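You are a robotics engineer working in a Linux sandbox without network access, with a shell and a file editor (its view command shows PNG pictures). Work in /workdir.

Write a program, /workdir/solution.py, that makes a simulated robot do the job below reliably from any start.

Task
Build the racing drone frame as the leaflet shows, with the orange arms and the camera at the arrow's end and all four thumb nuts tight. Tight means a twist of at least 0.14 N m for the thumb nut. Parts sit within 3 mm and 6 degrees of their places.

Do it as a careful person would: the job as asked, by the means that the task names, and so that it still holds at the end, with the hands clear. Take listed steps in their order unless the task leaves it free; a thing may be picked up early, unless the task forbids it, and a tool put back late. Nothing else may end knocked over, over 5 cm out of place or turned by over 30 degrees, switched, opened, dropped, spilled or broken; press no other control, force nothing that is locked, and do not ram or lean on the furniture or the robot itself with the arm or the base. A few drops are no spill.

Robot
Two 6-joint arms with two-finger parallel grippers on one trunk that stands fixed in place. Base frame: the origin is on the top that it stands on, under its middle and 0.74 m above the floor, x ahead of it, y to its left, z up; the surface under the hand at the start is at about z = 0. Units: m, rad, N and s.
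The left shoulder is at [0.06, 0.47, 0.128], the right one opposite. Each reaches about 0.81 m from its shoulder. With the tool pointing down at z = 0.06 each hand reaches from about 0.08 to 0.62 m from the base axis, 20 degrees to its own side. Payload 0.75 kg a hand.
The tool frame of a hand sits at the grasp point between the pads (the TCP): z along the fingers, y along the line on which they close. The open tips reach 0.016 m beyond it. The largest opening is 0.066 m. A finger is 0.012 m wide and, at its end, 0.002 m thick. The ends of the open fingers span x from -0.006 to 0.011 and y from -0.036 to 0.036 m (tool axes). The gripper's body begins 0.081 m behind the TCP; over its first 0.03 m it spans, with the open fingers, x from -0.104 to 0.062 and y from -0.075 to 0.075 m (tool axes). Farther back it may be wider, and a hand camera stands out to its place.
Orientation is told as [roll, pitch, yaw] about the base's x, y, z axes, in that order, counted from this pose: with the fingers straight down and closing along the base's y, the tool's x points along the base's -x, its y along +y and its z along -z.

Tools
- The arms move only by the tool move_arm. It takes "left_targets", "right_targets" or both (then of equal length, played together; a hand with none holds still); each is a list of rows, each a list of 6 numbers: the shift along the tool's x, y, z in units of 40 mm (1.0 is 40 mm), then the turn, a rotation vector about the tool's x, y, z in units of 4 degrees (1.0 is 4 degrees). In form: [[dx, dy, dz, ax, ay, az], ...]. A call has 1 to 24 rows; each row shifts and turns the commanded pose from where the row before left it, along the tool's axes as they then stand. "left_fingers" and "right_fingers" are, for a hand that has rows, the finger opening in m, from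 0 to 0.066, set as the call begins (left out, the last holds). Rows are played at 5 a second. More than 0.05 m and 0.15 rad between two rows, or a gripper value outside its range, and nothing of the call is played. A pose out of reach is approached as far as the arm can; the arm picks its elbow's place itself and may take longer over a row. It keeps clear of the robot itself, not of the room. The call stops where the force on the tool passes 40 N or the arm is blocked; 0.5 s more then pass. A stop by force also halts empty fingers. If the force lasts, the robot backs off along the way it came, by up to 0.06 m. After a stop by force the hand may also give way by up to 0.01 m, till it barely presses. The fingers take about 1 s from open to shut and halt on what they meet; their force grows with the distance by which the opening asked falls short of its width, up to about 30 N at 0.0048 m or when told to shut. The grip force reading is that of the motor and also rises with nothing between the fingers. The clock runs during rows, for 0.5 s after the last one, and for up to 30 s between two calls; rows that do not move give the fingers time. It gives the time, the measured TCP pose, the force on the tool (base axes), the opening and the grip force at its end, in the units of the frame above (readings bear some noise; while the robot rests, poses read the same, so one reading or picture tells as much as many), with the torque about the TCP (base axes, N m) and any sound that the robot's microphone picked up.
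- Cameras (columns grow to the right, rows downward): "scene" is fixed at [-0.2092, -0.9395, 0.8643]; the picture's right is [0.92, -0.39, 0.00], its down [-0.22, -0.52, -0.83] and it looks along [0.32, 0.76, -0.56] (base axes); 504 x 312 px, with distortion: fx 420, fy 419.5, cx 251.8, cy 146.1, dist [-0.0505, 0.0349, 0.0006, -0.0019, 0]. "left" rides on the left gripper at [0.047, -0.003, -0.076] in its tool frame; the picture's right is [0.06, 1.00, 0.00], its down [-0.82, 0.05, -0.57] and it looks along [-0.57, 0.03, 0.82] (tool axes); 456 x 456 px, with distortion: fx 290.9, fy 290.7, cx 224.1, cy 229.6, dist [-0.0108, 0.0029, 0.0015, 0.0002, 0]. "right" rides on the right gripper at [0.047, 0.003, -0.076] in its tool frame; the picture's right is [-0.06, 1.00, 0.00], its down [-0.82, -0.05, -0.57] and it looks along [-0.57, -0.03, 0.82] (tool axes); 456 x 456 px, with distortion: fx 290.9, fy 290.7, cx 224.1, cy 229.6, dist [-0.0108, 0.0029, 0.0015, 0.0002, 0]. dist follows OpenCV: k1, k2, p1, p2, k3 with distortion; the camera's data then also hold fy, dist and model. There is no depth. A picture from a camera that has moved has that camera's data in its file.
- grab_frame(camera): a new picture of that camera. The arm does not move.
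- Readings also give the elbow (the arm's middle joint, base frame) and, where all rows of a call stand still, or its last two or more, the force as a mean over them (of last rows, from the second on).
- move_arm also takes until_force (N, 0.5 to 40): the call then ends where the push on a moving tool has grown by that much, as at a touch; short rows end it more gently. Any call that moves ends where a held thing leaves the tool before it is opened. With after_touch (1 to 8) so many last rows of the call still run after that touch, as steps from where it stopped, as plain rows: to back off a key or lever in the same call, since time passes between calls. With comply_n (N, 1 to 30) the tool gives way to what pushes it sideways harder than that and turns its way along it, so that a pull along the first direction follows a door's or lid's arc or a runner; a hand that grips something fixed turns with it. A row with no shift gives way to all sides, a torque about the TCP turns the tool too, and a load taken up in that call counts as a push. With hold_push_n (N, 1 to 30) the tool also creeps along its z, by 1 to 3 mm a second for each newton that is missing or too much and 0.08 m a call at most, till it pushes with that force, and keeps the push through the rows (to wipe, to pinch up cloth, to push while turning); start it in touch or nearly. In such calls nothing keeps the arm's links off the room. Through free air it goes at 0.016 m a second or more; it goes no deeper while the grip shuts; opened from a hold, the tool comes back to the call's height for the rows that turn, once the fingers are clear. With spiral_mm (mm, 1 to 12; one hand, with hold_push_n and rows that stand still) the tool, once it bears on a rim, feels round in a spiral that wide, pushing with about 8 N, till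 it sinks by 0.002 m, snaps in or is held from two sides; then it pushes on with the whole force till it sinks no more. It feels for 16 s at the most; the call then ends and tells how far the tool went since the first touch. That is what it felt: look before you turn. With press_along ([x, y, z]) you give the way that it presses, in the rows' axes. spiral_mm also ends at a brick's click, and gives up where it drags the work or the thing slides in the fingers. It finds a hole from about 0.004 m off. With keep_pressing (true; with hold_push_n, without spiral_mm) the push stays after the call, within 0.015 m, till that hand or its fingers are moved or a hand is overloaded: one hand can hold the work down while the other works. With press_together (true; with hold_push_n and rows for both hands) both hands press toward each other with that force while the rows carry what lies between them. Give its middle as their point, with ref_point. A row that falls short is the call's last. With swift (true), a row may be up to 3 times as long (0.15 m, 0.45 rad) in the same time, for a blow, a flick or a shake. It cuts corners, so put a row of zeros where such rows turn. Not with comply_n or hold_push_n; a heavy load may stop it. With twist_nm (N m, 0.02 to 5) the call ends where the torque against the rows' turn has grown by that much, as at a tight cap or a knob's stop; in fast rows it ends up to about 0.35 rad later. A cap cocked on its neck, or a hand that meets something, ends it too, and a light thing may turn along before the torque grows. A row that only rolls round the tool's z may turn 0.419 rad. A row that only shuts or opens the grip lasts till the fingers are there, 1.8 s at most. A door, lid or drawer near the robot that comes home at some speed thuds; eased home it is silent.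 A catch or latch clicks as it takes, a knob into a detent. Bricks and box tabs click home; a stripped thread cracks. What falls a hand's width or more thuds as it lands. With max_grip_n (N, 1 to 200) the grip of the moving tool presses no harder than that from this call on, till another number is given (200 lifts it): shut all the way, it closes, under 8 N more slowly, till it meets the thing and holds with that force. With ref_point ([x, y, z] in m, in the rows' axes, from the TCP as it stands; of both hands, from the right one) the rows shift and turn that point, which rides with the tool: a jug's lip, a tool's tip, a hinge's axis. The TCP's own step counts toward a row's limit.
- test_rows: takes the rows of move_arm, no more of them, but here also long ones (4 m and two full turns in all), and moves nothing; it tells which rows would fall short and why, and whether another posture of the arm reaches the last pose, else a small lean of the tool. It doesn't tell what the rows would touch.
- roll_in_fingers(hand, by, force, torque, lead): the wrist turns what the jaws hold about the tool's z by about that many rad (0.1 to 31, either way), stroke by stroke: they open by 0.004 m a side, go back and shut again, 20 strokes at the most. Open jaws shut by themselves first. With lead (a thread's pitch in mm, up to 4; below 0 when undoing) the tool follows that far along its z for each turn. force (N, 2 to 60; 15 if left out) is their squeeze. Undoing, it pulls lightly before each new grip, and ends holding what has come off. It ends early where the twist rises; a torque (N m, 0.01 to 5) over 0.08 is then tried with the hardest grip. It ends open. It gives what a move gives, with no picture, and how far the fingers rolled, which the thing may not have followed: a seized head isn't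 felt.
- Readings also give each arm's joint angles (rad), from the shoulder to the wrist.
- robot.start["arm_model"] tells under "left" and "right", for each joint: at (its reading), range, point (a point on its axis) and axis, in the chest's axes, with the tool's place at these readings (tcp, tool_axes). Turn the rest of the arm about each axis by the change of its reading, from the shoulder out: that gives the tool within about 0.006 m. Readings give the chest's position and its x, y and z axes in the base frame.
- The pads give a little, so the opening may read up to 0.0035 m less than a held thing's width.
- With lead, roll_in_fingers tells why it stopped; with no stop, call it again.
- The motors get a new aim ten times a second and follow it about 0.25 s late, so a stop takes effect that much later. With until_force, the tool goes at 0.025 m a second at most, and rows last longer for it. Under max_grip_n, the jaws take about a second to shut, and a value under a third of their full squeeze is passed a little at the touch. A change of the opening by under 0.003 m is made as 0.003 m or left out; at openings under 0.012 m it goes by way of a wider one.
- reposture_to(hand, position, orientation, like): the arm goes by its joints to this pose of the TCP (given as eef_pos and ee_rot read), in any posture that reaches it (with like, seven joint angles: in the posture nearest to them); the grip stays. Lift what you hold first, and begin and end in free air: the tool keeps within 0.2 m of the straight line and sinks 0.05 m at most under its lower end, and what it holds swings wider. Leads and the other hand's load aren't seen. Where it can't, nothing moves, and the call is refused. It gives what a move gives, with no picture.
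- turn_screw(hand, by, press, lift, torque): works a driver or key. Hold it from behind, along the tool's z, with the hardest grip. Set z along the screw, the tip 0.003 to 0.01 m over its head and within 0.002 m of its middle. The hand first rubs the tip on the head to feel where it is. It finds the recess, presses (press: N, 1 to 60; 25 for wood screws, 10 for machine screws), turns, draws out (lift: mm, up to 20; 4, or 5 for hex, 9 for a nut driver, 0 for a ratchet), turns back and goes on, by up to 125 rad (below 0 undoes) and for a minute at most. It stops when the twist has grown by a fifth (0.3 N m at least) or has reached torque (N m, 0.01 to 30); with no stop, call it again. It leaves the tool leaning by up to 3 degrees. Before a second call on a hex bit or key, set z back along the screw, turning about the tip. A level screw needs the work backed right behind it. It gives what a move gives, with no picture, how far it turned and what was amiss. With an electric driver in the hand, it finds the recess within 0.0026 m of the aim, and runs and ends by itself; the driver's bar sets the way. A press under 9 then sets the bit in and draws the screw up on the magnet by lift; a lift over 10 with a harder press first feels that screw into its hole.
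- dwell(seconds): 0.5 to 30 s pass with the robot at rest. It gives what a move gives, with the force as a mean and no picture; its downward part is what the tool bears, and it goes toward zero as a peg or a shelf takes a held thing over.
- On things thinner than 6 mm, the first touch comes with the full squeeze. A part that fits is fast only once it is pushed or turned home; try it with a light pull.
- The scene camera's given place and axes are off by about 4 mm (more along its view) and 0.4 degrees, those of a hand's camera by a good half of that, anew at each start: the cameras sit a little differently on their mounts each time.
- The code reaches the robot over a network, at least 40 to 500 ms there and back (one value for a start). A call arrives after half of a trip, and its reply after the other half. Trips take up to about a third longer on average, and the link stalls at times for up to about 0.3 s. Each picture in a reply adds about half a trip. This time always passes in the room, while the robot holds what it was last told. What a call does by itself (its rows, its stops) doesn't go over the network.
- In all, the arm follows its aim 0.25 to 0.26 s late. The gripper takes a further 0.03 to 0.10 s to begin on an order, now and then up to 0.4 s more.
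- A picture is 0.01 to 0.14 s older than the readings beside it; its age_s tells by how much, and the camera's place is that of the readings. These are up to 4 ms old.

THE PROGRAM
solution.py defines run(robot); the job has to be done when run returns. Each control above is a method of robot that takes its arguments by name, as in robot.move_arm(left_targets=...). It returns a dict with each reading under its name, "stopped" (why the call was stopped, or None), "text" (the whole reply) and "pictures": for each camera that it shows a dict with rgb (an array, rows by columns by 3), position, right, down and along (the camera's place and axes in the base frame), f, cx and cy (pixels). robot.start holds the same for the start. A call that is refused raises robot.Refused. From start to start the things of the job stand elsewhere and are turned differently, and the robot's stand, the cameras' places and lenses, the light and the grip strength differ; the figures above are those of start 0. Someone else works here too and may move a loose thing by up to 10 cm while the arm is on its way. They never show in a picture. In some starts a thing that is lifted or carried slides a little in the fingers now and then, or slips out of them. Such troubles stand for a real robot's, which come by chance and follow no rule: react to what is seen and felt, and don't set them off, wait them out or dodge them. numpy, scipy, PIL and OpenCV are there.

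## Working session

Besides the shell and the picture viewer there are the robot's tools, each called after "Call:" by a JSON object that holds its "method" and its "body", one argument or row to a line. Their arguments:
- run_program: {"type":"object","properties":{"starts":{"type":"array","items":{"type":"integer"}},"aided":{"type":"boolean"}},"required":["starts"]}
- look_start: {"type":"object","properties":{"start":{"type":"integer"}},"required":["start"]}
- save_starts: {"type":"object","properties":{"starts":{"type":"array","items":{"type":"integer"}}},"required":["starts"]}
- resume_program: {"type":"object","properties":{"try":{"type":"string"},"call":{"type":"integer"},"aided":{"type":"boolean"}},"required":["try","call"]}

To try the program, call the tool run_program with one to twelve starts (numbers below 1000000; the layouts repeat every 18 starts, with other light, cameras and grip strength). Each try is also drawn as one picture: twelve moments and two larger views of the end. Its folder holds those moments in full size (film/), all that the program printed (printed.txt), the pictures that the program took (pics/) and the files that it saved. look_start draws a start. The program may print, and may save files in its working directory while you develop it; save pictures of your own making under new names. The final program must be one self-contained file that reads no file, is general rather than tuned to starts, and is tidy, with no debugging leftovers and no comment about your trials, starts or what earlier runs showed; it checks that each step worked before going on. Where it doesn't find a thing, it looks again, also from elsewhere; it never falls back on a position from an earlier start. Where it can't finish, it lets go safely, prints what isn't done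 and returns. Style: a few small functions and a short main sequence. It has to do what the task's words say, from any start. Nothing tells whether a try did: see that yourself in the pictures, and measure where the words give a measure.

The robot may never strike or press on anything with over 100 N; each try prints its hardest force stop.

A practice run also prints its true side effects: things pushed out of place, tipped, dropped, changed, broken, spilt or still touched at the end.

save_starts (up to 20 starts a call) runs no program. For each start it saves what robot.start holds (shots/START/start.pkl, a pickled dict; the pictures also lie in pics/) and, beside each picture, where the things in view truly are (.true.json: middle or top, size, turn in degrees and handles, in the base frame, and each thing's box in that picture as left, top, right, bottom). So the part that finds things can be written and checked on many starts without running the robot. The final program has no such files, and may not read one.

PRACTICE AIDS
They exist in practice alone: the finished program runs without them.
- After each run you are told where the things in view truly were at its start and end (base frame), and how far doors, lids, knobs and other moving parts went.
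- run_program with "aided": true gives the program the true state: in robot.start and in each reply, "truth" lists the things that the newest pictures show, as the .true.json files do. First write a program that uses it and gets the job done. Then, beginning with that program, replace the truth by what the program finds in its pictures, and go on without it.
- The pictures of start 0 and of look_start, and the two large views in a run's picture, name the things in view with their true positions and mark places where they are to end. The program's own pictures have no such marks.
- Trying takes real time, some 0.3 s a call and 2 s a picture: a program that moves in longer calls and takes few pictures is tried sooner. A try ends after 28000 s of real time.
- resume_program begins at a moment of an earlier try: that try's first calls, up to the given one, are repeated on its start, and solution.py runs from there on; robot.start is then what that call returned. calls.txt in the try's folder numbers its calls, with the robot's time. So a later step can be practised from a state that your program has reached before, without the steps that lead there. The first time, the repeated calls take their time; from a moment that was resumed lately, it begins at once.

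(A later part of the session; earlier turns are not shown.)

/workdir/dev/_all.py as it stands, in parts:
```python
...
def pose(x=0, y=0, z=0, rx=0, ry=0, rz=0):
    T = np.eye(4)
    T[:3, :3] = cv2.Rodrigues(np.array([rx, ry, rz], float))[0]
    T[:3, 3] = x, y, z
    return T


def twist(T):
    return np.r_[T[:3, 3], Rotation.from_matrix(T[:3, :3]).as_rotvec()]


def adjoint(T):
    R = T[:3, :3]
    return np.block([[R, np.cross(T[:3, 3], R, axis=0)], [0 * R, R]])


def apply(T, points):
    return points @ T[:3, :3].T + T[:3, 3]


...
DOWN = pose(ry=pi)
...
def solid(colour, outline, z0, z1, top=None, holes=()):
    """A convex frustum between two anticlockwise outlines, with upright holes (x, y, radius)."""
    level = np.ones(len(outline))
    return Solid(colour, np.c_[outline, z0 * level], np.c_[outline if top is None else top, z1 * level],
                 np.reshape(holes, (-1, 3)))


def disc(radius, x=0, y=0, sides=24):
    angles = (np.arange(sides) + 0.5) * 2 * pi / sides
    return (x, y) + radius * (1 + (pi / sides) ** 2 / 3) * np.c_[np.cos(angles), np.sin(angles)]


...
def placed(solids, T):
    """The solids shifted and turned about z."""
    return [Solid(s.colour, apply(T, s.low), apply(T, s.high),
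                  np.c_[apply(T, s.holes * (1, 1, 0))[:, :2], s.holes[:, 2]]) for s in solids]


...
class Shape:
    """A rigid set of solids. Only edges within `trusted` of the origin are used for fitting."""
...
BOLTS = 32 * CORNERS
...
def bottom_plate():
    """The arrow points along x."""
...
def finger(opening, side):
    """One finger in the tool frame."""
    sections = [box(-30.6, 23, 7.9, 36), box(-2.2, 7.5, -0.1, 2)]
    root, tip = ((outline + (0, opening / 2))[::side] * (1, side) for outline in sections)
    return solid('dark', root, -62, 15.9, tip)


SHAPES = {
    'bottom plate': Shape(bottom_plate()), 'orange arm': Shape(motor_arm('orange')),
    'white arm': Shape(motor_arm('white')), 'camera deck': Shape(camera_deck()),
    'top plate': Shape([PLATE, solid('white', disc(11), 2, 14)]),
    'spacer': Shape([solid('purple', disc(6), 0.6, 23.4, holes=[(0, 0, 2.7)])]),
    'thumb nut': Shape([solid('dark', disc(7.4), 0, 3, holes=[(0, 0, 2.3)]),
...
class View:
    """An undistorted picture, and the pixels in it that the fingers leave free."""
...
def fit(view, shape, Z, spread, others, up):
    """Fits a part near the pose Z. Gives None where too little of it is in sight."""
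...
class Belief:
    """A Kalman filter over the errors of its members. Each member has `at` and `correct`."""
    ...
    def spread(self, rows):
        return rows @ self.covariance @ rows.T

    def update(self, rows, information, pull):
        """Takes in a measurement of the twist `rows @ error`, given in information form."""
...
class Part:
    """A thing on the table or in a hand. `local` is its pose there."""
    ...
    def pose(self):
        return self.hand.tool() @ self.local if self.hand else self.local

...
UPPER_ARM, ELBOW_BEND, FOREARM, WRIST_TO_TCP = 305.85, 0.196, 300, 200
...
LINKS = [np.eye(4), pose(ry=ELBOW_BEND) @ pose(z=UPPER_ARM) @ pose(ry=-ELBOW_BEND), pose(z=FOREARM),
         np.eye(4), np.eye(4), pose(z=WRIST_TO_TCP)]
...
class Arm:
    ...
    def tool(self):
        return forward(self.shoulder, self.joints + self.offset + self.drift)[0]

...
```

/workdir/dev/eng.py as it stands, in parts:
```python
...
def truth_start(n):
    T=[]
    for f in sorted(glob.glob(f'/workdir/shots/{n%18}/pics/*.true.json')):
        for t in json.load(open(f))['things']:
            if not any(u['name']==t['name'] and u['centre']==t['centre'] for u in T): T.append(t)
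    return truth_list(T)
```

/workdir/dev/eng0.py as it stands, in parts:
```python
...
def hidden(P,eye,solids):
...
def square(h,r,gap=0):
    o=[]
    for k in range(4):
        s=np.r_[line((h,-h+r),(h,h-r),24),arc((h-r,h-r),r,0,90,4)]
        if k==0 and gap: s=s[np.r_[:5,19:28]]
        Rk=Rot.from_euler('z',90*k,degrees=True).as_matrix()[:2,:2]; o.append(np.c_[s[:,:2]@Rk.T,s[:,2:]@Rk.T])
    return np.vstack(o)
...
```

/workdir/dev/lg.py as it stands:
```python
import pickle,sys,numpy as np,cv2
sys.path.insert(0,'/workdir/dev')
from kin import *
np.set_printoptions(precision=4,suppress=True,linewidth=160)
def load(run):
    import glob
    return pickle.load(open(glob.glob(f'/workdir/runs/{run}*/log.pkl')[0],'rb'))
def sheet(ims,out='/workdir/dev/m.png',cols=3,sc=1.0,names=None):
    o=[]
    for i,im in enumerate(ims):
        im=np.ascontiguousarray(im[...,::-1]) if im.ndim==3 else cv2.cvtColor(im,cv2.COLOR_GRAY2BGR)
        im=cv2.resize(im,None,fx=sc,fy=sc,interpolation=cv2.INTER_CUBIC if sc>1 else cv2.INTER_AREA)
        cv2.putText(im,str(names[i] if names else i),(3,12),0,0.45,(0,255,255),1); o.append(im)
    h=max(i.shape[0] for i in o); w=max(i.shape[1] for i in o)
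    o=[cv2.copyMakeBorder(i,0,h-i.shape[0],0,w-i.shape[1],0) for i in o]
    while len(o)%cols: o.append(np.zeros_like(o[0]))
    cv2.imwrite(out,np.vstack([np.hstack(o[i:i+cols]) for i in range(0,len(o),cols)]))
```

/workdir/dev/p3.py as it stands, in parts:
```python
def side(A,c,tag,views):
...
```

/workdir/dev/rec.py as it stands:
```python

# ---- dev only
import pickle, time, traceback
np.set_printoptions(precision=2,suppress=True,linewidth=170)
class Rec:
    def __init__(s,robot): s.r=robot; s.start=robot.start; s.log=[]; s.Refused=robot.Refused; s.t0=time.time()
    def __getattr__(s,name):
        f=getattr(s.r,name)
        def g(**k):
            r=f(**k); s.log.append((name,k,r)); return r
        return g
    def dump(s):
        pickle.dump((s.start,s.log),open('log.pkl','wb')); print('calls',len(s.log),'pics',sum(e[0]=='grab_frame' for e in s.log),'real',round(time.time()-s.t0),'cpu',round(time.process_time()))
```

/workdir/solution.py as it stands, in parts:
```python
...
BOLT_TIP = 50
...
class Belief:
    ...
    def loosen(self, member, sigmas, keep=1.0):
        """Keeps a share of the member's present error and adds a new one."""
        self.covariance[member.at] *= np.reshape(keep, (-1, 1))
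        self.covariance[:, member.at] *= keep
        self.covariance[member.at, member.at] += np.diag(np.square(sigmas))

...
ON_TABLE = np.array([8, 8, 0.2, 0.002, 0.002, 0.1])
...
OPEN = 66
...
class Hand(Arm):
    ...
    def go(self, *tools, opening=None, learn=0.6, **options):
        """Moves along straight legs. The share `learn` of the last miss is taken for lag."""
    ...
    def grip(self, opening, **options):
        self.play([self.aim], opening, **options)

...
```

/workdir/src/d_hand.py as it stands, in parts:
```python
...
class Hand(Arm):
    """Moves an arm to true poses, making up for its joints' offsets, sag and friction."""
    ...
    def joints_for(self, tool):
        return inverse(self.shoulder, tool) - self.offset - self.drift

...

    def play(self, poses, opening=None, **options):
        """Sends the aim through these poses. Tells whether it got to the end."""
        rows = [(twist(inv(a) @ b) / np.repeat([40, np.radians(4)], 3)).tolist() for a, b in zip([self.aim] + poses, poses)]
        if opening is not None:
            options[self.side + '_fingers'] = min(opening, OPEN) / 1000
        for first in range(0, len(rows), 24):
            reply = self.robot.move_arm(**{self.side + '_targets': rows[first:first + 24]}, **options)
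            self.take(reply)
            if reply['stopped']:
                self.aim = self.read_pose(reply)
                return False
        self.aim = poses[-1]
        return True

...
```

View /workdir/dev/m.png

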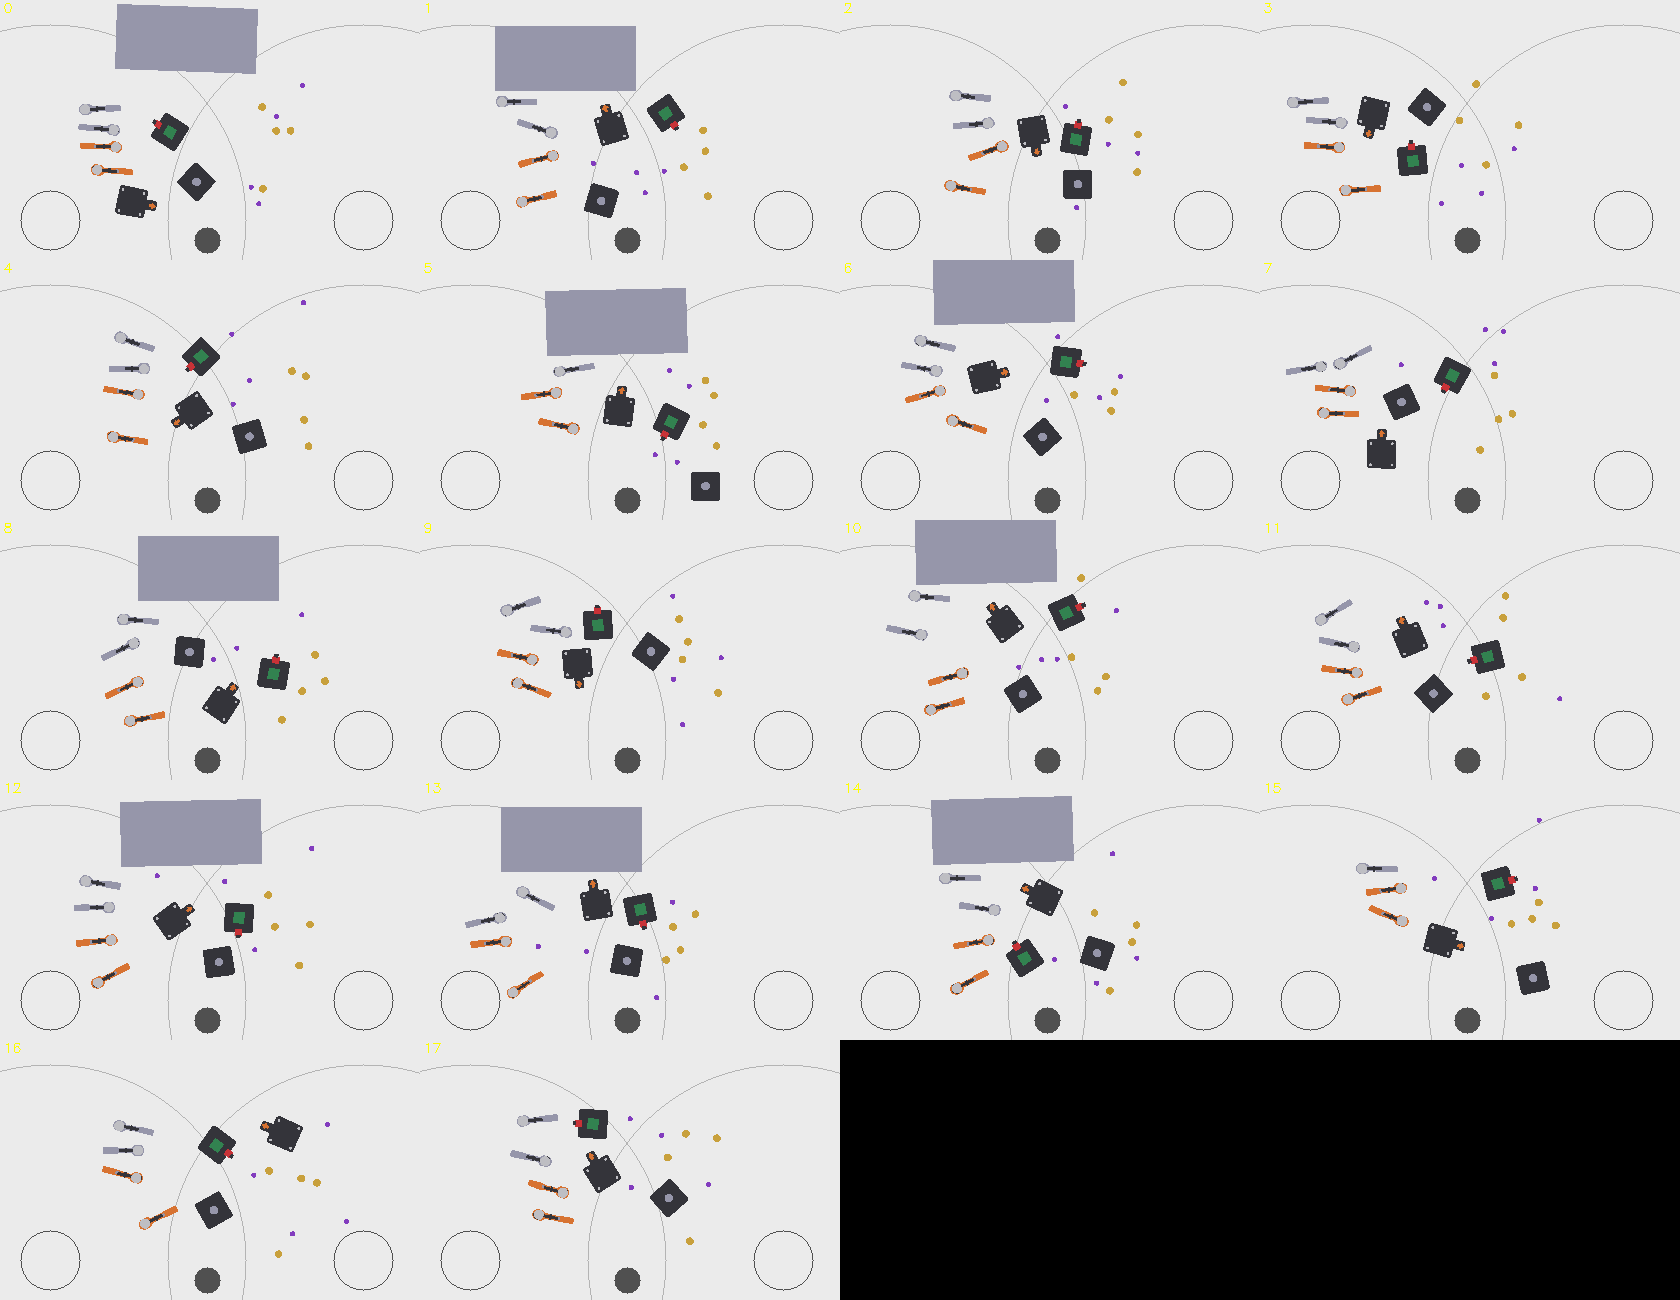

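```bash
cd /workdir; cat > src/e_steps.py <<'E'


# ---------------------------------------------------------------------------------- the job

def leaflet_steps():
    """Each part's kind and its seat on the bottom plate, in the leaflet's order."""
    def on_bolts(z):
        return [pose(x, y, z, rz=np.arctan2(y, x)) for x, y in BOLTS]
    return [*zip(['orange arm'] * 2 + ['white arm'] * 2, on_bolts(4)), ('camera deck', pose(z=12)),
            *(('spacer', seat) for seat in on_bolts(14)), ('top plate', pose(z=38)),
            *(('thumb nut', seat) for seat in on_bolts(40))]


def turns(count):
    return [pose(rz=2 * pi * k / count) for k in range(count)]


def grasp(x, y, tips, yaw=0, lean=0):
    """A tool pose on a part, with the fingertips at the given height."""
    return pose(x, y, tips + 3, rz=yaw) @ pose(ry=lean) @ pose(z=13) @ DOWN


STEPS = leaflet_steps()
FINISHED = Shape(bottom_plate() + [s for kind, seat in STEPS for s in placed(SHAPES[kind].solids, seat)])

# Per kind: the width between the pads, the grasps to mount it with, and further ones to shift it with.
Handling = namedtuple('Handling', 'width grasps other_grasps')
ARM_HANDLING = Handling(13.2, [grasp(29, 0, 0.5)], [grasp(32, 0, 0.5, pi)])
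HANDLING = {
    'bottom plate': Handling(5, [grasp(x, y, 20, np.arctan2(y, x) + k * pi / 2) for x, y in BOLTS for k in (1, -1)], []),
    'orange arm': ARM_HANDLING, 'white arm': ARM_HANDLING,
    'camera deck': Handling(30, [grasp(0, 0, 6, yaw) for yaw in (0, pi)], [grasp(0, 0, 8, k * pi / 2, lean) for k in (0, 2) for lean in (-0.2, 0.2)]),
    'top plate': Handling(22, [grasp(0, 0, 4)], [grasp(0, 0, 5, 0, lean) for lean in (-0.2, 0.2)]),
    'spacer': Handling(12, [grasp(0, 0, 11)], [grasp(0, 0, 10, 0, lean) for lean in (-0.35, 0.35, 0.87)]),
    'thumb nut': Handling(19.4, [grasp(0, 0, 4.5)], [grasp(0, 0, 4.5, 0, lean) for lean in (-0.35, 0.35, 0.87)])}

# The poses that leave a part looking the same.
ALIASES = {kind: turns(1) for kind in HANDLING}
ALIASES.update({'top plate': turns(4), 'thumb nut': turns(16),
                'spacer': turns(16) + [pose(z=24, rx=pi) @ turn for turn in turns(16)]})

# How a part lies on the table when it is the right way up.
UPRIGHT = {kind: np.eye(4) for kind in HANDLING}
UPRIGHT['orange arm'] = UPRIGHT['white arm'] = pose(z=1.1, ry=-0.04)
E
cat > src/g_bench.py <<'E'


# ---------------------------------------------------------------------------------- the bench

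MEASURING_ERROR = np.diag(np.square([0.15] * 3 + [0.002] * 3))
IN_HAND = np.array([1.2, 0.6, 1, 0.03, 0.04, 0.03])
GOOD_MATCH = 0.5


class Bench:
    """The hands, the parts, and what the cameras have shown of them."""

    def __init__(self, robot):
        self.robot, self.belief, self.parts, self.frame = robot, Belief(), [], None
        self.hands = [Hand(robot, self.belief, side) for side in ('left', 'right')]
        self.ground = np.zeros(MAP_SIZE, np.float32)
        for hand in self.hands:
            fingers = Shape([finger(hand.opening, side) for side in (1, -1)])
            self.measure(hand, View(robot.start['pictures'][hand.side], []), fingers, hand.tool(), hand.rows(), [])

    def measure(self, hand, view, shape, T, rows, others):
        """Fits a shape near its pose T and corrects the belief. Gives the match, or None if it is hidden."""
        camera = hand.camera()
        rows = adjoint(inv(T)) @ (rows - hand.rows(of_camera=True))
        found = fit(view, shape, inv(camera) @ T, self.belief.spread(rows),
                    [(other.shape, inv(camera) @ other.pose()) for other in others], camera[2, :3])
        if found and found.match > GOOD_MATCH:
            soften = inv(np.eye(6) + found.information @ MEASURING_ERROR)
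            self.belief.update(rows, soften @ found.information, soften @ found.pull)
        return found and found.match

    def look(self, hand, *first):
        """Takes a picture and measures the given parts, then the others near by. Gives their matches."""
        view = hand.view()
        near = [part for part in self.parts if norm(part.pose()[:3, 3] - hand.camera()[:3, 3]) < 260]
        return {part: self.measure(hand, view, part.shape, part.pose(), part.rows(), [o for o in near if o is not part])
                for part in dict.fromkeys([*first, *near])}
E
cat > src/f_map.py <<'E'


# ---------------------------------------------------------------------------------- room to move

CELL, MAP_CORNER, MAP_SIZE = 3, np.array([-150, -690]), (460, 320)
GROUND = MAP_CORNER + CELL * np.stack(np.meshgrid(*map(np.arange, MAP_SIZE[::-1])), axis=-1)
ROBOT_PARTS = [(Shape([solid('dark', disc(radius), 0, height)]), pose(0, y))
               for y, radius, height in ((0, 45, 900), (470, 125, 200), (-470, 125, 200))]


def cells(points):
    return np.clip((points[..., :2] - MAP_CORNER) / CELL + 0.5, 0, np.array(MAP_SIZE[::-1]) - 1).astype(np.int32)


def relief(items):
    """A height map of (shape, pose) pairs."""
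    heights = np.zeros(MAP_SIZE, np.float32)
    blocks = [apply(T, np.r_[s.low, s.high]) for shape, T in items for s in shape.solids]
    for block in sorted(blocks, key=lambda block: block[:, 2].max()):
        cv2.fillConvexPoly(heights, cv2.convexHull(cells(block)), block[:, 2].max())
    return heights


def widened(heights, margin):
    size = 2 * round(margin / CELL) + 1
    return cv2.dilate(heights, cv2.getStructuringElement(cv2.MORPH_ELLIPSE, (size, size)))


def gripper_points(opening):
    """Points on the fingers, the gripper's body and its camera, in the tool frame."""
    fingers = np.vstack([np.linspace(f.low, f.high, 14) for f in (finger(opening, side) for side in (1, -1))])
    body = np.mgrid[-104:70:9j, -75:75:7j, -81:-141:2j].reshape(3, -1).T
    return np.vstack([*fingers, *(fingers + np.roll(fingers, 1, axis=1)) / 2, body])


class Room:
    """Rates tool poses by how near they come to things and to the ends of the arm's joints."""

    def __init__(self, heights, opening):
        self.layers = np.stack([widened(heights, margin) for margin in (3, 9, 18)], axis=-1)
        self.points = gripper_points(opening)

    def cost(self, hand, tool):
        slack = hand.slack(tool)
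        if slack < 0.1:
            return np.inf
        elbow, wrist = hand.forearm(tool)
        points = np.r_[apply(tool, self.points), np.linspace(elbow, wrist, 8)]
        column, row = cells(points).T
        hits = (self.layers[row, column] > points[:, 2:]).any(0)
        return np.inf if hits[0] else 3 * hits[1] + hits[2] + 5 * max(0.4 - slack, 0)
E
python - <<'E'
import re
s=open('/workdir/src/d_hand.py').read()
s=s.replace('''    def play(self''','''    def forearm(self, tool):
        """Where the elbow and the wrist are at a tool pose."""
        waist, lean = self.joints_for(tool)[:2]
        elbow = pose(*self.shoulder, rz=waist) @ pose(ry=lean) @ LINKS[1]
        return elbow[:3, 3], tool[:3, 3] - WRIST_TO_TCP * tool[:3, 2]

    def play(self''',1)
open('/workdir/src/d_hand.py','w').write(s)
E
python - <<'E'
import pickle
st=pickle.load(open('/workdir/shots/0/start.pkl','rb'))
import pprint; pprint.pprint(st['arm_model'],width=200,compact=True)
E
```

```text
{'left': {'at': [0.62971, -0.18745, 0.0, 1.40272, -0.00035, 1.93417, 0.62762],
          'axis': [[0.0, 0.0, -1.0], [0.5889, 0.8082, 0.0], [0.0, 0.0, 0.0], [0.5889, 0.8082, 0.0], [-0.7577, 0.5521, -0.3481], [0.5888, 0.8083, 0.0003], [0.0061, -0.0049, 1.0]],
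          'point': [[0.06, 0.47, -0.048], [0.06, 0.47, 0.0], [0.06, 0.47, 0.0], [0.0621, 0.4685, 0.3059], [0.2136, 0.3581, 0.3755], [0.2894, 0.3029, 0.4103], [0.2888, 0.3034, 0.3056]],
          'range': [[-3.05433, 3.05433], [-1.81514, 1.22173], [0.0, 0.0], [0.03491, 3.10669], [-3.05433, 3.05433], [-1.8326, 2.19911], [-3.05433, 3.05433]],
          'slides': [False, False, False, False, False, False, False],
          'tcp': [0.2882, 0.3038, 0.2106],
          'tool_axes': [[-1.0, 0.0011, 0.0054], [0.0011, 1.0, 0.0049], [-0.0053, 0.0049, -1.0]]},
 'right': {'at': [1.0917, 0.5243, 0.0, 0.869, 0.00035, 1.76208, 1.08909],
           'axis': [[0.0, 0.0, 1.0], [-0.8874, 0.4609, 0.0], [0.0, 0.0, 0.0], [-0.8874, 0.4609, 0.0], [0.4537, 0.8735, 0.1765], [-0.8875, 0.4609, 0.0004], [-0.0067, -0.012, -0.9999]],
           'point': [[0.06, -0.47, -0.048], [0.06, -0.47, 0.0], [0.06, -0.47, 0.0], [0.153, -0.291, 0.2299], [0.2437, -0.1163, 0.2652], [0.2891, -0.0289, 0.2829], [0.2884, -0.0302, 0.1781]],
           'range': [[-3.05433, 3.05433], [-1.81514, 1.22173], [0.0, 0.0], [0.03491, 3.10669], [-3.05433, 3.05433], [-1.8326, 2.19911], [-3.05433, 3.05433]],
           'slides': [False, False, False, False, False, False, False],
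           'tcp': [0.2878, -0.0313, 0.0831],
           'tool_axes': [[-1.0, -0.0019, 0.006], [-0.002, 0.9999, -0.012], [-0.0059, -0.012, -0.9999]]}}
```

```bash
cd /workdir; cat > src/h_plan.py <<'E'


# ---------------------------------------------------------------------------------- plans

Plan = namedtuple('Plan', 'cost hand alias grasp goal')
CLEARANCE = 11  # how much wider than a part the fingers open


def room_for(bench, part):
    others = [(other.shape, other.pose()) for other in bench.parts if other is not part and not other.hand]
    return Room(np.maximum(bench.ground, relief(others + ROBOT_PARTS)), HANDLING[part.kind].width + CLEARANCE)


def cheapest(options):
    return min(options, key=lambda option: option[0], default=(np.inf, None))


def ways_to_take(bench, part, grasps, room):
    """For each hand and grasp, the best way to take the part where it lies."""
    for hand in bench.hands:
        for held in grasps:
            cost, alias = cheapest((room.cost(hand, part.pose() @ alias @ held), alias) for alias in ALIASES[part.kind])
            if cost < np.inf:
                yield Plan(cost + norm(part.pose()[:3, 3] - hand.shoulder) / 200, hand, alias, held, None)


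def best_plan(bench, part, grasps, goals):
    """The best way to carry a part to one of the goals, which are (cost, pose) pairs; or None."""
    room, plans = room_for(bench, part), []
    for way in ways_to_take(bench, part, grasps, room):
        cost, goal = cheapest((extra + room.cost(way.hand, goal @ way.grasp), goal) for extra, goal in goals)
        plans.append(way._replace(cost=way.cost + cost, goal=goal))
    plan = cheapest(plans)
    return plan if plan[0] < np.inf else None


def seat_choices(kind, seat):
    """The turns at which a part may go on its seat, as (cost, pose on the frame) pairs."""
    if kind == 'top plate':
        return [(0, seat @ turn) for turn in turns(4)]
    return [(abs(yaw), seat @ pose(rz=yaw)) for yaw in ((0, -0.4, 0.4) if kind in ('spacer', 'thumb nut') else (0,))]


def site_cost(bench, site, room):
    """How awkward it is to build the frame there: arms come with the left hand, small parts with either."""
    cost = 0
    for kind, seat in STEPS[:5] + STEPS[-4:]:
        for hand in bench.hands[:1 if kind.endswith('arm') else 2]:
            cost += min(20, *(extra + room.cost(hand, site @ choice @ held)
                              for extra, choice in seat_choices(kind, seat) for held in HANDLING[kind].grasps))
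    return cost


def choose_site(bench):
    """Where to build: in reach of both hands, with as little as can be in the way."""
    fixed = np.maximum(bench.ground, relief(ROBOT_PARTS))
    room, plate = Room(fixed, 30), bench.frame.pose()
    loose = [relief([(part.shape, part.pose())]) > 0 for part in bench.parts if part is not bench.frame]
    sites = [pose(x, y, rz=yaw) for x in range(180, 281, 20) for y in range(-30, 31, 15) for yaw in np.arange(24) * pi / 12]
    options = []
    for site in [plate] + sites:
        taken = widened(relief([(FINISHED, site)]), 18) > 0
        if not fixed[taken].any():
            chores = sum((taken & mask).any() for mask in loose) + (site is not plate)
            options.append((2 * chores + norm(twist(inv(plate) @ site)[3:]) / 4, site))
    options.sort(key=lambda option: option[0])
    best = np.inf, None
    for cost, site in options:
        if cost < best[0]:
            best = cheapest([best, (cost + site_cost(bench, site, room), site)])
    return best[1]


def parking_places(bench, part, site):
    """Free places beside the site where the part could wait, as (cost, pose) pairs."""
    others = [(other.shape, other.pose()) for other in bench.parts if other is not part] + ROBOT_PARTS
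    taken = np.maximum(bench.ground, relief(others + [(FINISHED, site)]))
    free = CELL * cv2.distanceTransform((taken == 0).astype(np.uint8), cv2.DIST_L2, 3)
    outline_points, places = part.shape.edges[::5, :3], []
    for x, y in np.mgrid[120:401:20, -400:401:20].reshape(2, -1).T:
        for turn in turns(8):
            place = pose(x, y) @ turn @ UPRIGHT[part.kind]
            column, row = cells(np.r_[apply(place, outline_points), place[None, :3, 3]]).T
            if free[row, column].min() > 25:
                places.append((norm((place - part.pose())[:2, 3]) / 200 + norm((place - site)[:2, 3]) / 200
                               - min(free[row, column].min(), 45) / 20, place))
    return sorted(places, key=lambda place: place[0])[:160]
E
cat > dev/t7.py <<'E'
from eng import *
class R: pass
for n in range(18):
    r=R(); r.start=pickle.load(open(f'../shots/{n}/start.pkl','rb')); b=Bench(r); T=truth_start(n)
    b.parts=[Part(b.belief,k,X) for k,X in T if k!='leaflet']; b.frame=[p for p in b.parts if p.kind=='bottom plate'][0]
    t0=time.time(); site=choose_site(b); t1=time.time()
    taken=widened(relief([(FINISHED,site)]),18)>0; way=[p for p in b.parts if p is not b.frame and (taken&(relief([(p.shape,p.pose())])>0)).any()]
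    c=site_cost(b,site,Room(relief(ROBOT_PARTS),30))
    out=[]
    for p in way:
        h=HANDLING[p.kind]; pl=best_plan(b,p,h.grasps+h.other_grasps,parking_places(b,p,site)); out.append((p.kind,pl and (pl.hand.side[0],pl.goal[:2,3].round().tolist())))
        if pl: p.local=pl.goal
    pl=best_plan(b,b.frame,HANDLING['bottom plate'].grasps,[(0,site)]); b.frame.local=site
    bad=[(p.kind,p.pose()[:2,3].round().tolist()) for p in b.parts if p is not b.frame and not all(best_plan(b,p,HANDLING[k].grasps,[(c_,site@s_) for c_,s_ in seat_choices(k,s)]) for k,s in STEPS if k==p.kind)]
    print(n,twist(site)[[0,1,5]],'cost',round(c,1),f'{t1-t0:.1f}s {time.time()-t1:.1f}s',pl and pl.hand.side,out,'BAD',bad)
E
cd dev; python t7.py
```

```text
0 [220.     15.     -1.571] cost 0 4.5s 1.5s left [('camera deck', ('l', [380.0, 20.0])), ('top plate', ('l', [220.0, 140.0]))] BAD []
1 [280.     15.      0.785] cost 1.6 2.9s 0.8s left [('top plate', ('l', [120.0, 120.0]))] BAD [('orange arm', [135.0, 238.0])]
2 [240.     15.      3.142] cost 0.5 4.7s 1.6s left [('camera deck', ('r', [120.0, -220.0])), ('top plate', ('r', [240.0, -120.0]))] BAD []
3 [220.     15.      3.142] cost 0 2.4s 1.6s left [('spacer', ('l', [220.0, -120.0])), ('spacer', ('l', [140.0, 180.0])), ('spacer', ('r', [160.0, -140.0]))] BAD [('orange arm', [155.0, 286.0]), ('thumb nut', [469.0, -27.0])]
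4 [260.      0.      1.833] cost 1.0 5.2s 1.0s left [('top plate', ('r', [120.0, -180.0]))] BAD [('spacer', [499.0, -74.0])]
5 [220.  15.   0.] cost 0 3.4s 1.2s left [('spacer', ('r', [120.0, 0.0]))] BAD []
6 [220.     15.     -1.571] cost 0 3.8s 1.5s left [('top plate', ('r', [160.0, -180.0])), ('thumb nut', ('r', [260.0, -120.0]))] BAD [('spacer', [491.0, -32.0])]
7 [240. -15.   0.] cost 1.5 3.3s 0.9s left [('camera deck', ('l', [400.0, 20.0]))] BAD [('spacer', [513.0, -54.0])]
8 [200.   0.   0.] cost 0.1 3.1s 0.9s right [('top plate', ('l', [400.0, 40.0]))] BAD [('orange arm', [133.0, 154.0])]
9 [220.     15.      3.142] cost 0 2.6s 0.9s left [('top plate', ('r', [400.0, -40.0]))] BAD []
10 [200.   0.   0.] cost 0.1 3.9s 1.9s left [('top plate', ('l', [200.0, 140.0])), ('spacer', ('l', [360.0, 20.0])), ('thumb nut', ('r', [360.0, -120.0]))] BAD [('orange arm', [173.0, 273.0]), ('thumb nut', [547.0, -102.0])]
11 [260.      0.      0.524] cost 1.0 4.5s 1.8s left [('camera deck', ('r', [360.0, -180.0])), ('top plate', ('l', [180.0, 140.0]))] BAD []
12 [220.     15.     -1.571] cost 0 3.5s 1.5s left [('camera deck', ('r', [120.0, -180.0])), ('top plate', ('r', [400.0, -280.0]))] BAD [('orange arm', [151.0, 259.0])]
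13 [220.  15.   0.] cost 0 2.7s 1.7s left [('camera deck', ('r', [400.0, -40.0])), ('top plate', ('r', [120.0, -220.0]))] BAD [('orange arm', [128.0, 277.0]), ('spacer', [69.0, -89.0])]
14 [220.     15.      1.571] cost 0 3.4s 1.8s left [('camera deck', ('l', [280.0, 360.0])), ('spacer', ('r', [120.0, 0.0]))] BAD []
15 [260.     15.     -2.618] cost 1.1 3.7s 0.4s left [] BAD [('spacer', [601.0, -216.0])]
16 [220.  15.   0.] cost 0 3.0s 0.8s right [('top plate', ('r', [220.0, -160.0]))] BAD [('orange arm', [205.0, 115.0]), ('spacer', [176.0, -418.0])]
17 [220.  15.   0.] cost 0 2.2s 0.7s left [('spacer', ('r', [360.0, -20.0]))] BAD [('spacer', [485.0, -9.0])]
```

```bash
cd /workdir; cat > src/i_moves.py <<'E'


# ---------------------------------------------------------------------------------- moves

CRUISE = 130


def aloft(hand, tool):
    """A pose over this one that is high enough to cross the bench, drawn in to where the arm reaches."""
    T = tool.copy()
    T[2, 3] = max(T[2, 3], CRUISE)
    wrist = T[:3, 3] - WRIST_TO_TCP * T[:3, 2] - hand.shoulder
    T[:2, 3] -= wrist[:2] * max(1 - np.sqrt(588 ** 2 - wrist[2] ** 2) / norm(wrist[:2]), 0)
    return T


def travel(hand, goal, opening=None):
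    """Up, across in the lane between the mast and the leaflet, and down to the goal."""
    start, end = aloft(hand, hand.tool()), aloft(hand, goal)
    far = norm((end - start)[:3, 3]) > 120
    lane = [aloft(hand, pose(np.clip(T[0, 3], 170, 400) - T[0, 3]) @ T) for T in (start, end) if far]
    return hand.go(start, *lane, end, goal, opening=opening)


def rest_pose(hand):
    return pose(260, hand.shoulder[1], 250) @ DOWN


def make_way(bench, hand):
    """Sends the other hand to its own side."""
    for other in bench.hands:
        if other is not hand and norm((other.tool() - rest_pose(other))[:3, 3]) > 60:
            travel(other, rest_pose(other))


def miss(T, goal, lever=30):
    """How far a pose is from its goal across z, with turns counted at a lever."""
    step = twist(inv(goal) @ T)
    return norm(step[:2]) + lever * abs(step[5])


def settle(hand, goal, tolerance, **options):
    """Goes to a pose, and again while the readings show that the joints stuck short of it."""
    for _ in range(4):
        hand.go(goal, **options)
        step = twist(inv(goal) @ hand.tool())
        if norm(step[:2]) < tolerance and abs(step[2]) < 2 * tolerance:
            break


def hold(bench, hand, part, local):
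    part.hand, part.local = hand, local
    bench.belief.loosen(part, IN_HAND, 0)


def pick(bench, plan, part):
    hand, width = plan.hand, HANDLING[part.kind].width
    part.local = part.local @ plan.alias
    make_way(bench, hand)
    travel(hand, aloft(hand, part.pose() @ plan.grasp @ pose(z=-70)) if part.pose()[0, 3] > 450 else part.pose() @ plan.grasp @ pose(z=-70), OPEN)
    note('high', bench.look(hand, part)[part], twist(inv(part.pose() @ plan.grasp) @ hand.tool()))
    hand.go(part.pose() @ plan.grasp @ pose(z=-10 - (part.shape.corners[:, 2].max() - plan.grasp[2, 3] + 16) * (part.kind[-3:] != 'arm') - 10 * (part.kind[-3:] == 'arm')), opening=width + CLEARANCE)
    note('low', bench.look(hand, part)[part], twist(inv(part.pose() @ plan.grasp) @ hand.tool()))
    hand.go(part.pose() @ plan.grasp @ pose(z=-5))
    settle(hand, part.pose() @ plan.grasp, 0.6)
    note('at', 0, twist(inv(part.pose() @ plan.grasp) @ hand.tool()))
    hand.grip(0)
    note('shut', hand.opening, twist(inv(part.pose() @ plan.grasp) @ hand.tool()))
    local = inv(hand.tool()) @ part.pose()
    local[1, 3] = inv(plan.grasp)[1, 3]
    hold(bench, hand, part, local)
    hand.go(pose(z=25) @ hand.tool())
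    note('held', bench.look(hand, part)[part], twist(plan.grasp @ part.local), hand.opening)


def let_go(bench, hand, part, where):
    hand.grip(HANDLING[part.kind].width + CLEARANCE)
    part.hand, part.local = None, where
    bench.belief.loosen(part, ON_TABLE * (0.3, 0.3, 1, 1, 1, 0.4), 0)
    hand.go(hand.tool() @ pose(z=-45))


def put(bench, plan, part):
    hand = plan.hand
    travel(hand, pose(z=20) @ plan.goal @ inv(part.local))
    note('over', bench.look(hand, part)[part], twist(plan.grasp @ part.local))
    hand.go(pose(z=5) @ plan.goal @ inv(part.local))
    hand.go(pose(z=-1.5) @ plan.goal @ inv(part.local), learn=0)
    note('down', 0, twist(inv(plan.goal) @ part.pose()))
    let_go(bench, hand, part, plan.goal)
    note('left', bench.look(hand, part)[part], twist(inv(plan.goal) @ part.pose()))


def mount(bench, plan, part, seat):
    hand, frame = plan.hand, bench.frame
    tips = BOLT_TIP - seat[2, 3]

    def above(height):
        return frame.pose() @ pose(z=height) @ seat @ inv(part.local)

    def error():
        return twist(inv(frame.pose() @ seat) @ part.pose())

    def check(name):
        seen = bench.look(hand, frame, part)
        note(name, seen[frame], seen[part], error(), np.sqrt(np.diag(bench.belief.spread(adjoint(inv(part.pose())) @ (part.rows() - frame.rows())))) * (1, 1, 1, 1e3, 1e3, 1e3))

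    travel(hand, above(tips + 30) @ pose(x=40 * part.kind.endswith('arm')))
    check('pre')
    hand.go(above(tips + 14))
    check('high')
    hand.go(above(tips + 7))
    note('step', error())
    hand.go(above(tips + 3))
    check('hover')
    for _ in range(4):
        if norm(error()[:2]) + 30 * abs(error()[5]) * (part.kind not in ('spacer', 'thumb nut')) < 0.6:
            break
        hand.go(above(tips + 2.5))
        note('fix', error())
    hand.go(above(tips - 2))
    note('in', error())
    hand.go(above(tips - 7), learn=0)
    check('on')
    if part.kind == 'thumb nut':
        return
    hand.go(above(8), learn=0.3)
    check('low')
    hand.go(above(3), learn=0)
    note('step', error())
    hand.go(above(-2), learn=0)
    check('seat')
    let_go(bench, hand, part, frame.pose() @ seat)
    check('free')
    bench.parts.remove(part)
    frame.shape = Shape(frame.shape.solids + placed(part.shape.solids, seat), 76)
E
cat >> dev/rec.py <<'E'
def note(name,*a):
    def f(x):
        if isinstance(x,np.ndarray) and len(x)==6 and abs(x[3:]).max()<0.8: return '[%5.1f %5.1f %5.1f |%4.0f %4.0f %4.0f]'%(*x[:3],*x[3:]*1e3)
        return '%.2f'%x if isinstance(x,float) else str(x)
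    print('  %-6s'%name,*map(f,a))
E
cat > dev/mk.py <<'E'
from eng import *
LAY=[[(k,twist(T).round(4).tolist()) for k,T in truth_start(n) if k!='leaflet'] for n in range(18)]
open('/workdir/dev/lay.py','w').write('LAY='+repr(LAY)+'''
def setup(robot):
    b=Bench(robot); pts=np.array([t['centre'][:2] for t in robot.start['truth']])*1e3
    lay=min(LAY,key=lambda l:sum(min(norm(pts-t[:2],axis=1).min(),30) for k,t in l if k in('spacer','thumb nut','top plate')))
    b.parts=[Part(b.belief,k,pose(*t)) for k,t in lay]; b.frame=[p for p in b.parts if p.kind=='bottom plate'][0]; return b
''')
E
cat > dev/q2.py <<'E'
def run(robot):
    robot=Rec(robot)
    try:
        b=setup(robot); site=choose_site(b); print('site',twist(site))
        taken=widened(relief([(FINISHED,site)]),18)>0
        for p in [p for p in b.parts if p is not b.frame and (taken&(relief([(p.shape,p.pose())])>0)).any()]:
            h=HANDLING[p.kind]; pl=best_plan(b,p,h.grasps+h.other_grasps,parking_places(b,p,site)); print('park',p.kind,len(robot.log)); pick(b,pl,p); put(b,pl,p)
        pl=best_plan(b,b.frame,HANDLING['bottom plate'].grasps,[(0,site)]); print('plate',len(robot.log)); pick(b,pl,b.frame); put(b,pl,b.frame)
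        for kind,seat in STEPS[:11]:
            F=b.frame.pose(); opts=[(best_plan(b,p,HANDLING[kind].grasps,[(c,F@s) for c,s in seat_choices(kind,seat)]),p) for p in b.parts if p.kind==kind]
            pl,p=min([o for o in opts if o[0]],key=lambda o:o[0].cost); print('mount',kind,pl.hand.side,len(robot.log))
            pick(b,pl,p); mount(b,pl,p,inv(F)@pl.goal)
    except Exception: traceback.print_exc()
    robot.dump()
E
cd dev; python mk.py; cd ..; cat src/[a-z]_*.py dev/rec.py dev/lay.py dev/q2.py > solution.py
```

```text
(no output)
```

Call:
{"method": "run_program", "body": {
  "starts": [5,9],
  "aided": true
}}

```text
start 5: the program ran to its end; ended at 135 s after 126 calls; force stops 0; side effects: none; picture: runs/010_start5/film.png
truly, at the start (base frame, m): bottom plate middle [0.284, 0.022, 0.025], turned 83.0 degrees; motor arm middle [0.225, 0.205, 0.021], turned -102.0 degrees; motor arm middle [0.318, 0.258, 0.021], turned -83.0 degrees; motor arm middle [0.394, 0.159, 0.021], turned 99.0 degrees; camera deck middle [0.228, -0.128, 0.011], turned -116.0 degrees; top plate middle [0.043, -0.235, 0.008], turned 0.0 degrees; spacer middle [0.343, -0.186, 0.012], turned 76.0 degrees; spacer middle [0.137, -0.084, 0.012], turned 161.0 degrees; spacer middle [0.39, -0.127, 0.012], turned -71.0 degrees; spacer middle [0.115, -0.15, 0.012], turned 62.0 degrees; thumb nut middle [0.315, -0.261, 0.007], turned -112.0 degrees; thumb nut middle [0.164, -0.268, 0.007], turned -112.0 degrees; thumb nut middle [0.227, -0.227, 0.007], turned -98.0 degrees; thumb nut middle [0.36, -0.235, 0.007], turned -130.0 degrees; racing frame leaflet middle [0.535, 0.032, 0.133], turned -89.0 degrees; video antenna middle [0.43, -0.435, 0.023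], turned -90.0 degrees
truly, at the end (base frame, m): bottom plate middle [0.237, 0.012, 0.025], turned 90.0 degrees; motor arm middle [0.277, 0.07, 0.023], turned 47.0 degrees; motor arm middle [0.278, -0.045, 0.023], turned -45.0 degrees; motor arm middle [0.165, -0.044, 0.023], turned -135.0 degrees; camera deck middle [0.228, -0.128, 0.011], turned -116.0 degrees; top plate middle [0.043, -0.235, 0.008], turned 0.0 degrees; spacer middle [0.343, -0.186, 0.012], turned 76.0 degrees; spacer middle [0.118, 0.0, 0.012], turned -80.0 degrees; spacer middle [0.39, -0.127, 0.012], turned -71.0 degrees; spacer middle [0.115, -0.15, 0.012], turned 62.0 degrees; thumb nut middle [0.315, -0.261, 0.007], turned -112.0 degrees; thumb nut middle [0.164, -0.268, 0.007], turned -112.0 degrees; thumb nut middle [0.227, -0.227, 0.007], turned -98.0 degrees; thumb nut middle [0.36, -0.235, 0.007], turned -130.0 degrees; push-on propeller middle [0.253, -0.435, 0.008], turned -95.0 degrees; push-on propeller middle [0.195, -0.435, 0.008], turned -84.0 degrees
ee   0.87 0.93 [  0.3  -0.2   1.0 |   2   -5    3] [0.21 0.2  0.2  2.23 2.05 2.41]
mount orange arm left 68
  high   0.59 [  2.1  -2.8 -71.0 |  15    1  -19]
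  low    0.52 [ -0.3  -1.3 -21.3 |  -4   -8    0]
  at     0 [ -0.0  -0.2   0.7 |   1    0   -3]
  shut   11.90 [ -0.2  -0.0   1.1 |   2    0   -4]
  held   0.51 [ -0.0  -0.1   0.3 |   4    3   -0] 11.90
  pre    0.93 0.74 [-40.1   4.9  77.4 |  15   -8    9] [0.23 0.23 0.24 3.22 3.21 2.45]
  high   0.94 0.68 [ -3.0   1.5  59.9 |  12    2    5] [0.19 0.2  0.28 2.81 2.84 2.11]
  step   [  2.5  -0.9  52.8 |  -2   -5   -0]
  hover  0.92 0.66 [  0.4   0.3  46.8 |   1    2    2] [0.16 0.17 0.24 2.42 2.48 1.8 ]
  in     [ -1.0   0.7  38.9 |   3    4    2]
  on     0.92 0.64 [  0.2   0.3  39.3 |  -1   -4   -4] [0.15 0.15 0.23 2.17 2.19 1.64]
  low    0.81 0.64 [  0.0  -0.2  13.5 |  -2   -1   -1] [0.14 0.14 0.2  2.07 2.04 1.57]
  step   [  0.6  -0.5   5.0 |  -3    1   -1]
  seat   0.77 0.67 [  0.9  -0.5   1.5 |  -2   -5    1] [0.13 0.13 0.17 1.89 1.79 1.42]
  free   0.80 0.67 [  1.0  -0.7   1.0 |  -2   -5    3] [0.2  0.2  0.19 2.07 2.02 2.41]
mount white arm left 95
  high   0.77 [  2.7  -0.4 -75.9 |   7   16   32]
  low    0.76 [  1.5   0.9 -21.2 |   1   12    4]
  at     0 [  0.4  -0.2   0.4 |   1   -1    0]
  shut   11.90 [  0.4   0.1   0.4 |   1   -1    0]
  held   0.75 [  0.3  -0.2   1.0 |   5   -7    6] 11.90
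  pre    0.72 0.75 [-44.8  -0.5  81.1 |   1   27   29] [0.24 0.23 0.23 3.02 3.09 2.  ]
  high   0.99 0.72 [ -1.2  -0.0  60.1 |   6   15   -3] [0.18 0.18 0.31 2.71 2.79 1.87]
  step   [ -0.6   0.3  52.5 |  -3    3   -4]
  hover  0.96 0.73 [  0.5   0.8  50.0 |   1    1    1] [0.16 0.15 0.28 2.41 2.5  1.69]
  fix    [  0.2  -0.0  48.1 |  -1    3    1]
  in     [  1.0  -0.1  45.6 |  -0   -4    0]
  on     1.00 0.74 [ -0.4   0.3  38.1 |  -1    2   -1] [0.15 0.14 0.27 2.17 2.3  1.58]
  low    0.85 0.74 [ -0.1   0.2   8.5 |  -1    5    0] [0.15 0.13 0.24 2.03 2.08 1.6 ]
  step   [ -0.3   0.1   2.6 |  -2    6   -1]
  seat   0.78 0.75 [ -0.5   0.5   0.8 |  -2    1   -2] [0.15 0.12 0.23 1.88 1.91 1.44]
  free   0.91 0.74 [ -0.4   0.8   0.3 |   0   -1   -6] [0.2  0.18 0.21 2.07 2.03 2.41]
Traceback (most recent call last):
  File "solution.py", line 965, in run
    pl,p=min([o for o in opts if o[0]],key=lambda o:o[0].cost); print('mount',kind,pl.hand.side,len(robot.log))
         ~~~^^^^^^^^^^^^^^^^^^^^^^^^^^^^^^^^^^^^^^^^^^^^^^^^^^
ValueError: min() iterable argument is empty
calls 126 pics 40 real 104 cpu 9

start 9: the program ran to its end; ended at 484 s after 375 calls; force stops 0; side effects: racer nut2 is still touched; picture: runs/010_start9/film.png
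truly, at the start (base frame, m): bottom plate middle [0.276, 0.148, 0.025], turned -85.0 degrees; motor arm middle [0.217, 0.287, 0.021], turned 70.0 degrees; motor arm middle [0.312, 0.329, 0.021], turned -102.0 degrees; motor arm middle [0.39, 0.229, 0.021], turned -97.0 degrees; motor arm middle [0.464, 0.319, 0.021], turned 109.0 degrees; camera deck middle [0.415, 0.088, 0.011], turned 92.0 degrees; top plate middle [0.327, -0.071, 0.008], turned 143.0 degrees; spacer middle [0.493, -0.137, 0.012], turned -1.0 degrees; spacer middle [0.308, -0.282, 0.012], turned -148.0 degrees; spacer middle [0.244, -0.139, 0.012], turned -29.0 degrees; spacer middle [0.107, -0.166, 0.012], turned -153.0 degrees; thumb nut middle [0.356, -0.182, 0.007], turned -69.0 degrees; thumb nut middle [0.203, -0.273, 0.007], turned -99.0 degrees; thumb nut middle [0.424, -0.156, 0.007], turned -81.0 degrees; thumb nut middle [0.303, -0.166, 0.007], turned -70.0 degrees; push-on propeller middle [0.361, -0.385, 0.008], turned -98.0 degrees
truly, at the end (base frame, m): bottom plate middle [0.201, 0.011, 0.025], turned -89.0 degrees; motor arm middle [0.162, -0.046, 0.023], turned -134.0 degrees; motor arm middle [0.161, 0.067, 0.023], turned 134.0 degrees; motor arm middle [0.272, 0.069, 0.023], turned 47.0 degrees; motor arm middle [0.274, -0.045, 0.023], turned -45.0 degrees; camera deck middle [0.208, 0.011, 0.024], turned -89.0 degrees; top plate middle [0.217, 0.01, 0.048], turned -179.0 degrees; spacer middle [0.186, -0.022, 0.028], turned -131.0 degrees; thumb nut middle [0.186, -0.022, 0.054], turned -156.0 degrees; video plug middle [0.245, 0.709, 0.007], turned -90.0 degrees; push-on propeller middle [0.245, -0.385, 0.008], turned -84.0 degrees; push-on propeller middle [0.303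, -0.385, 0.008], turned -95.0 degrees; push-on propeller middle [0.361, -0.385, 0.008], turned -98.0 degrees; push-on propeller middle [0.419, -0.385, 0.008], turned -86.0 degrees
    1    1]
  fix    [ -0.9   0.0  38.7 |   2    1    1]
  in     [ -1.7   0.2  33.6 |  -4    3    1]
  on     0.63 0.74 [ -1.6  -0.0  30.2 |  -0    3    2] [ 0.21  0.18  0.36  4.51  3.84 29.7 ]
  low    0.45 0.41 [  0.3  -1.7  10.5 |   5    0    5] [ 0.55  0.68  0.67  5.19  4.21 29.74]
  step   [  0.1  -1.1   6.5 |   3    0    5]
  seat   0.35 0.42 [ -0.3  -0.8   5.6 |   5    5    3] [ 0.58  0.73  0.7   5.3   4.26 29.75]
  free   0.68 0.40 [  0.0  -0.0   0.0 |   0   -0    0] [ 2.46  2.47  0.24  2.22  2.19 40.05]
mount top plate right 319
  high   0.98 [ -1.8  -0.7 -69.4 |  -9   16   -9]
  low    0.98 [  0.2  -2.0 -19.9 |  -3   -3   -1]
  at     0 [  0.1   0.7  -0.3 |   1    1   -1]
  shut   20.40 [  0.0   1.0  -0.8 |   1    1    4]
  held   0.95 [  0.3  -0.1  -1.9 |  -3    0    2] 20.40
  pre    0.72 0.93 [ -0.7  -2.6  40.4 |  -7    7    2] [0.3  0.26 0.33 3.58 3.91 2.59]
  high   0.68 0.94 [ -4.6  -2.3  28.0 |  -6    3   -1] [0.24 0.21 0.26 3.04 3.72 2.02]
  step   [ -1.0  -0.7  19.3 |  -4    0   -2]
  hover  0.63 0.94 [ -0.5  -0.8  16.6 |  -6    1    0] [0.2  0.18 0.24 2.64 2.79 1.81]
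  fix    [ -0.2   0.1  14.1 |  -1   -1    0]
  in     [  0.4   0.3  10.8 |   1   -1    2]
  on     0.62 0.82 [  0.1   0.5   6.0 |   1    8    0] [0.17 0.16 0.19 2.36 2.08 1.64]
  low    0.65 0.83 [  0.3   0.7   7.9 |   1    1   -4] [0.15 0.15 0.17 2.12 1.81 1.47]
  step   [  0.3   0.6   4.1 |   1    3    2]
  seat   0.65 0.89 [  0.1   0.5  -0.1 |   0    7    2] [0.15 0.15 0.16 1.96 1.62 1.44]
  free   0.73 0.96 [  0.6   0.3   0.2 |  -0   -1    1] [0.21 0.21 0.18 1.93 1.86 2.87]
mount thumb nut right 351
  high   0.91 [  2.0   0.1 -69.0 | -12   21   15]
  low    0.82 [  2.6   0.0 -21.8 |  -4    1   13]
  at     0 [ -0.2   0.4   0.6 |  -2   -1    4]
  shut   18.20 [ -0.6   0.0   1.1 |  -2   -2    4]
  held   0.64 [ -0.1  -0.1   0.4 |  10   44   16] 18.20
  pre    0.82 0.86 [  2.8   3.2  38.8 |   8  -72   37] [ 0.31  0.28  0.39 13.48 12.82 25.91]
  high   0.74 0.84 [ -0.3   1.2  21.7 |   5  -14   15] [ 0.25  0.23  0.32 10.73  8.11 24.09]
  step   [ -0.4   0.6  15.8 |  -1   -1   -2]
  hover  0.70 0.75 [  1.1  -0.4  13.3 |   3    5   -5] [ 0.23  0.2   0.29  9.44  6.83 22.74]
  fix    [  0.5  -0.4  12.8 |   3    0    4]
  fix    [ -1.4  -1.4  12.8 |  -6    4   -0]
  fix    [ -0.2   0.5  12.7 |   2   -1   -0]
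  in     [ -0.2  -0.2   7.4 |  -1    2   -1]
  on     0.77 0.76 [ -0.6  -0.3   5.4 |  -0    2    7] [ 0.22  0.19  0.27  8.71  6.21 21.63]
calls 375 pics 117 real 390 cpu 19
```

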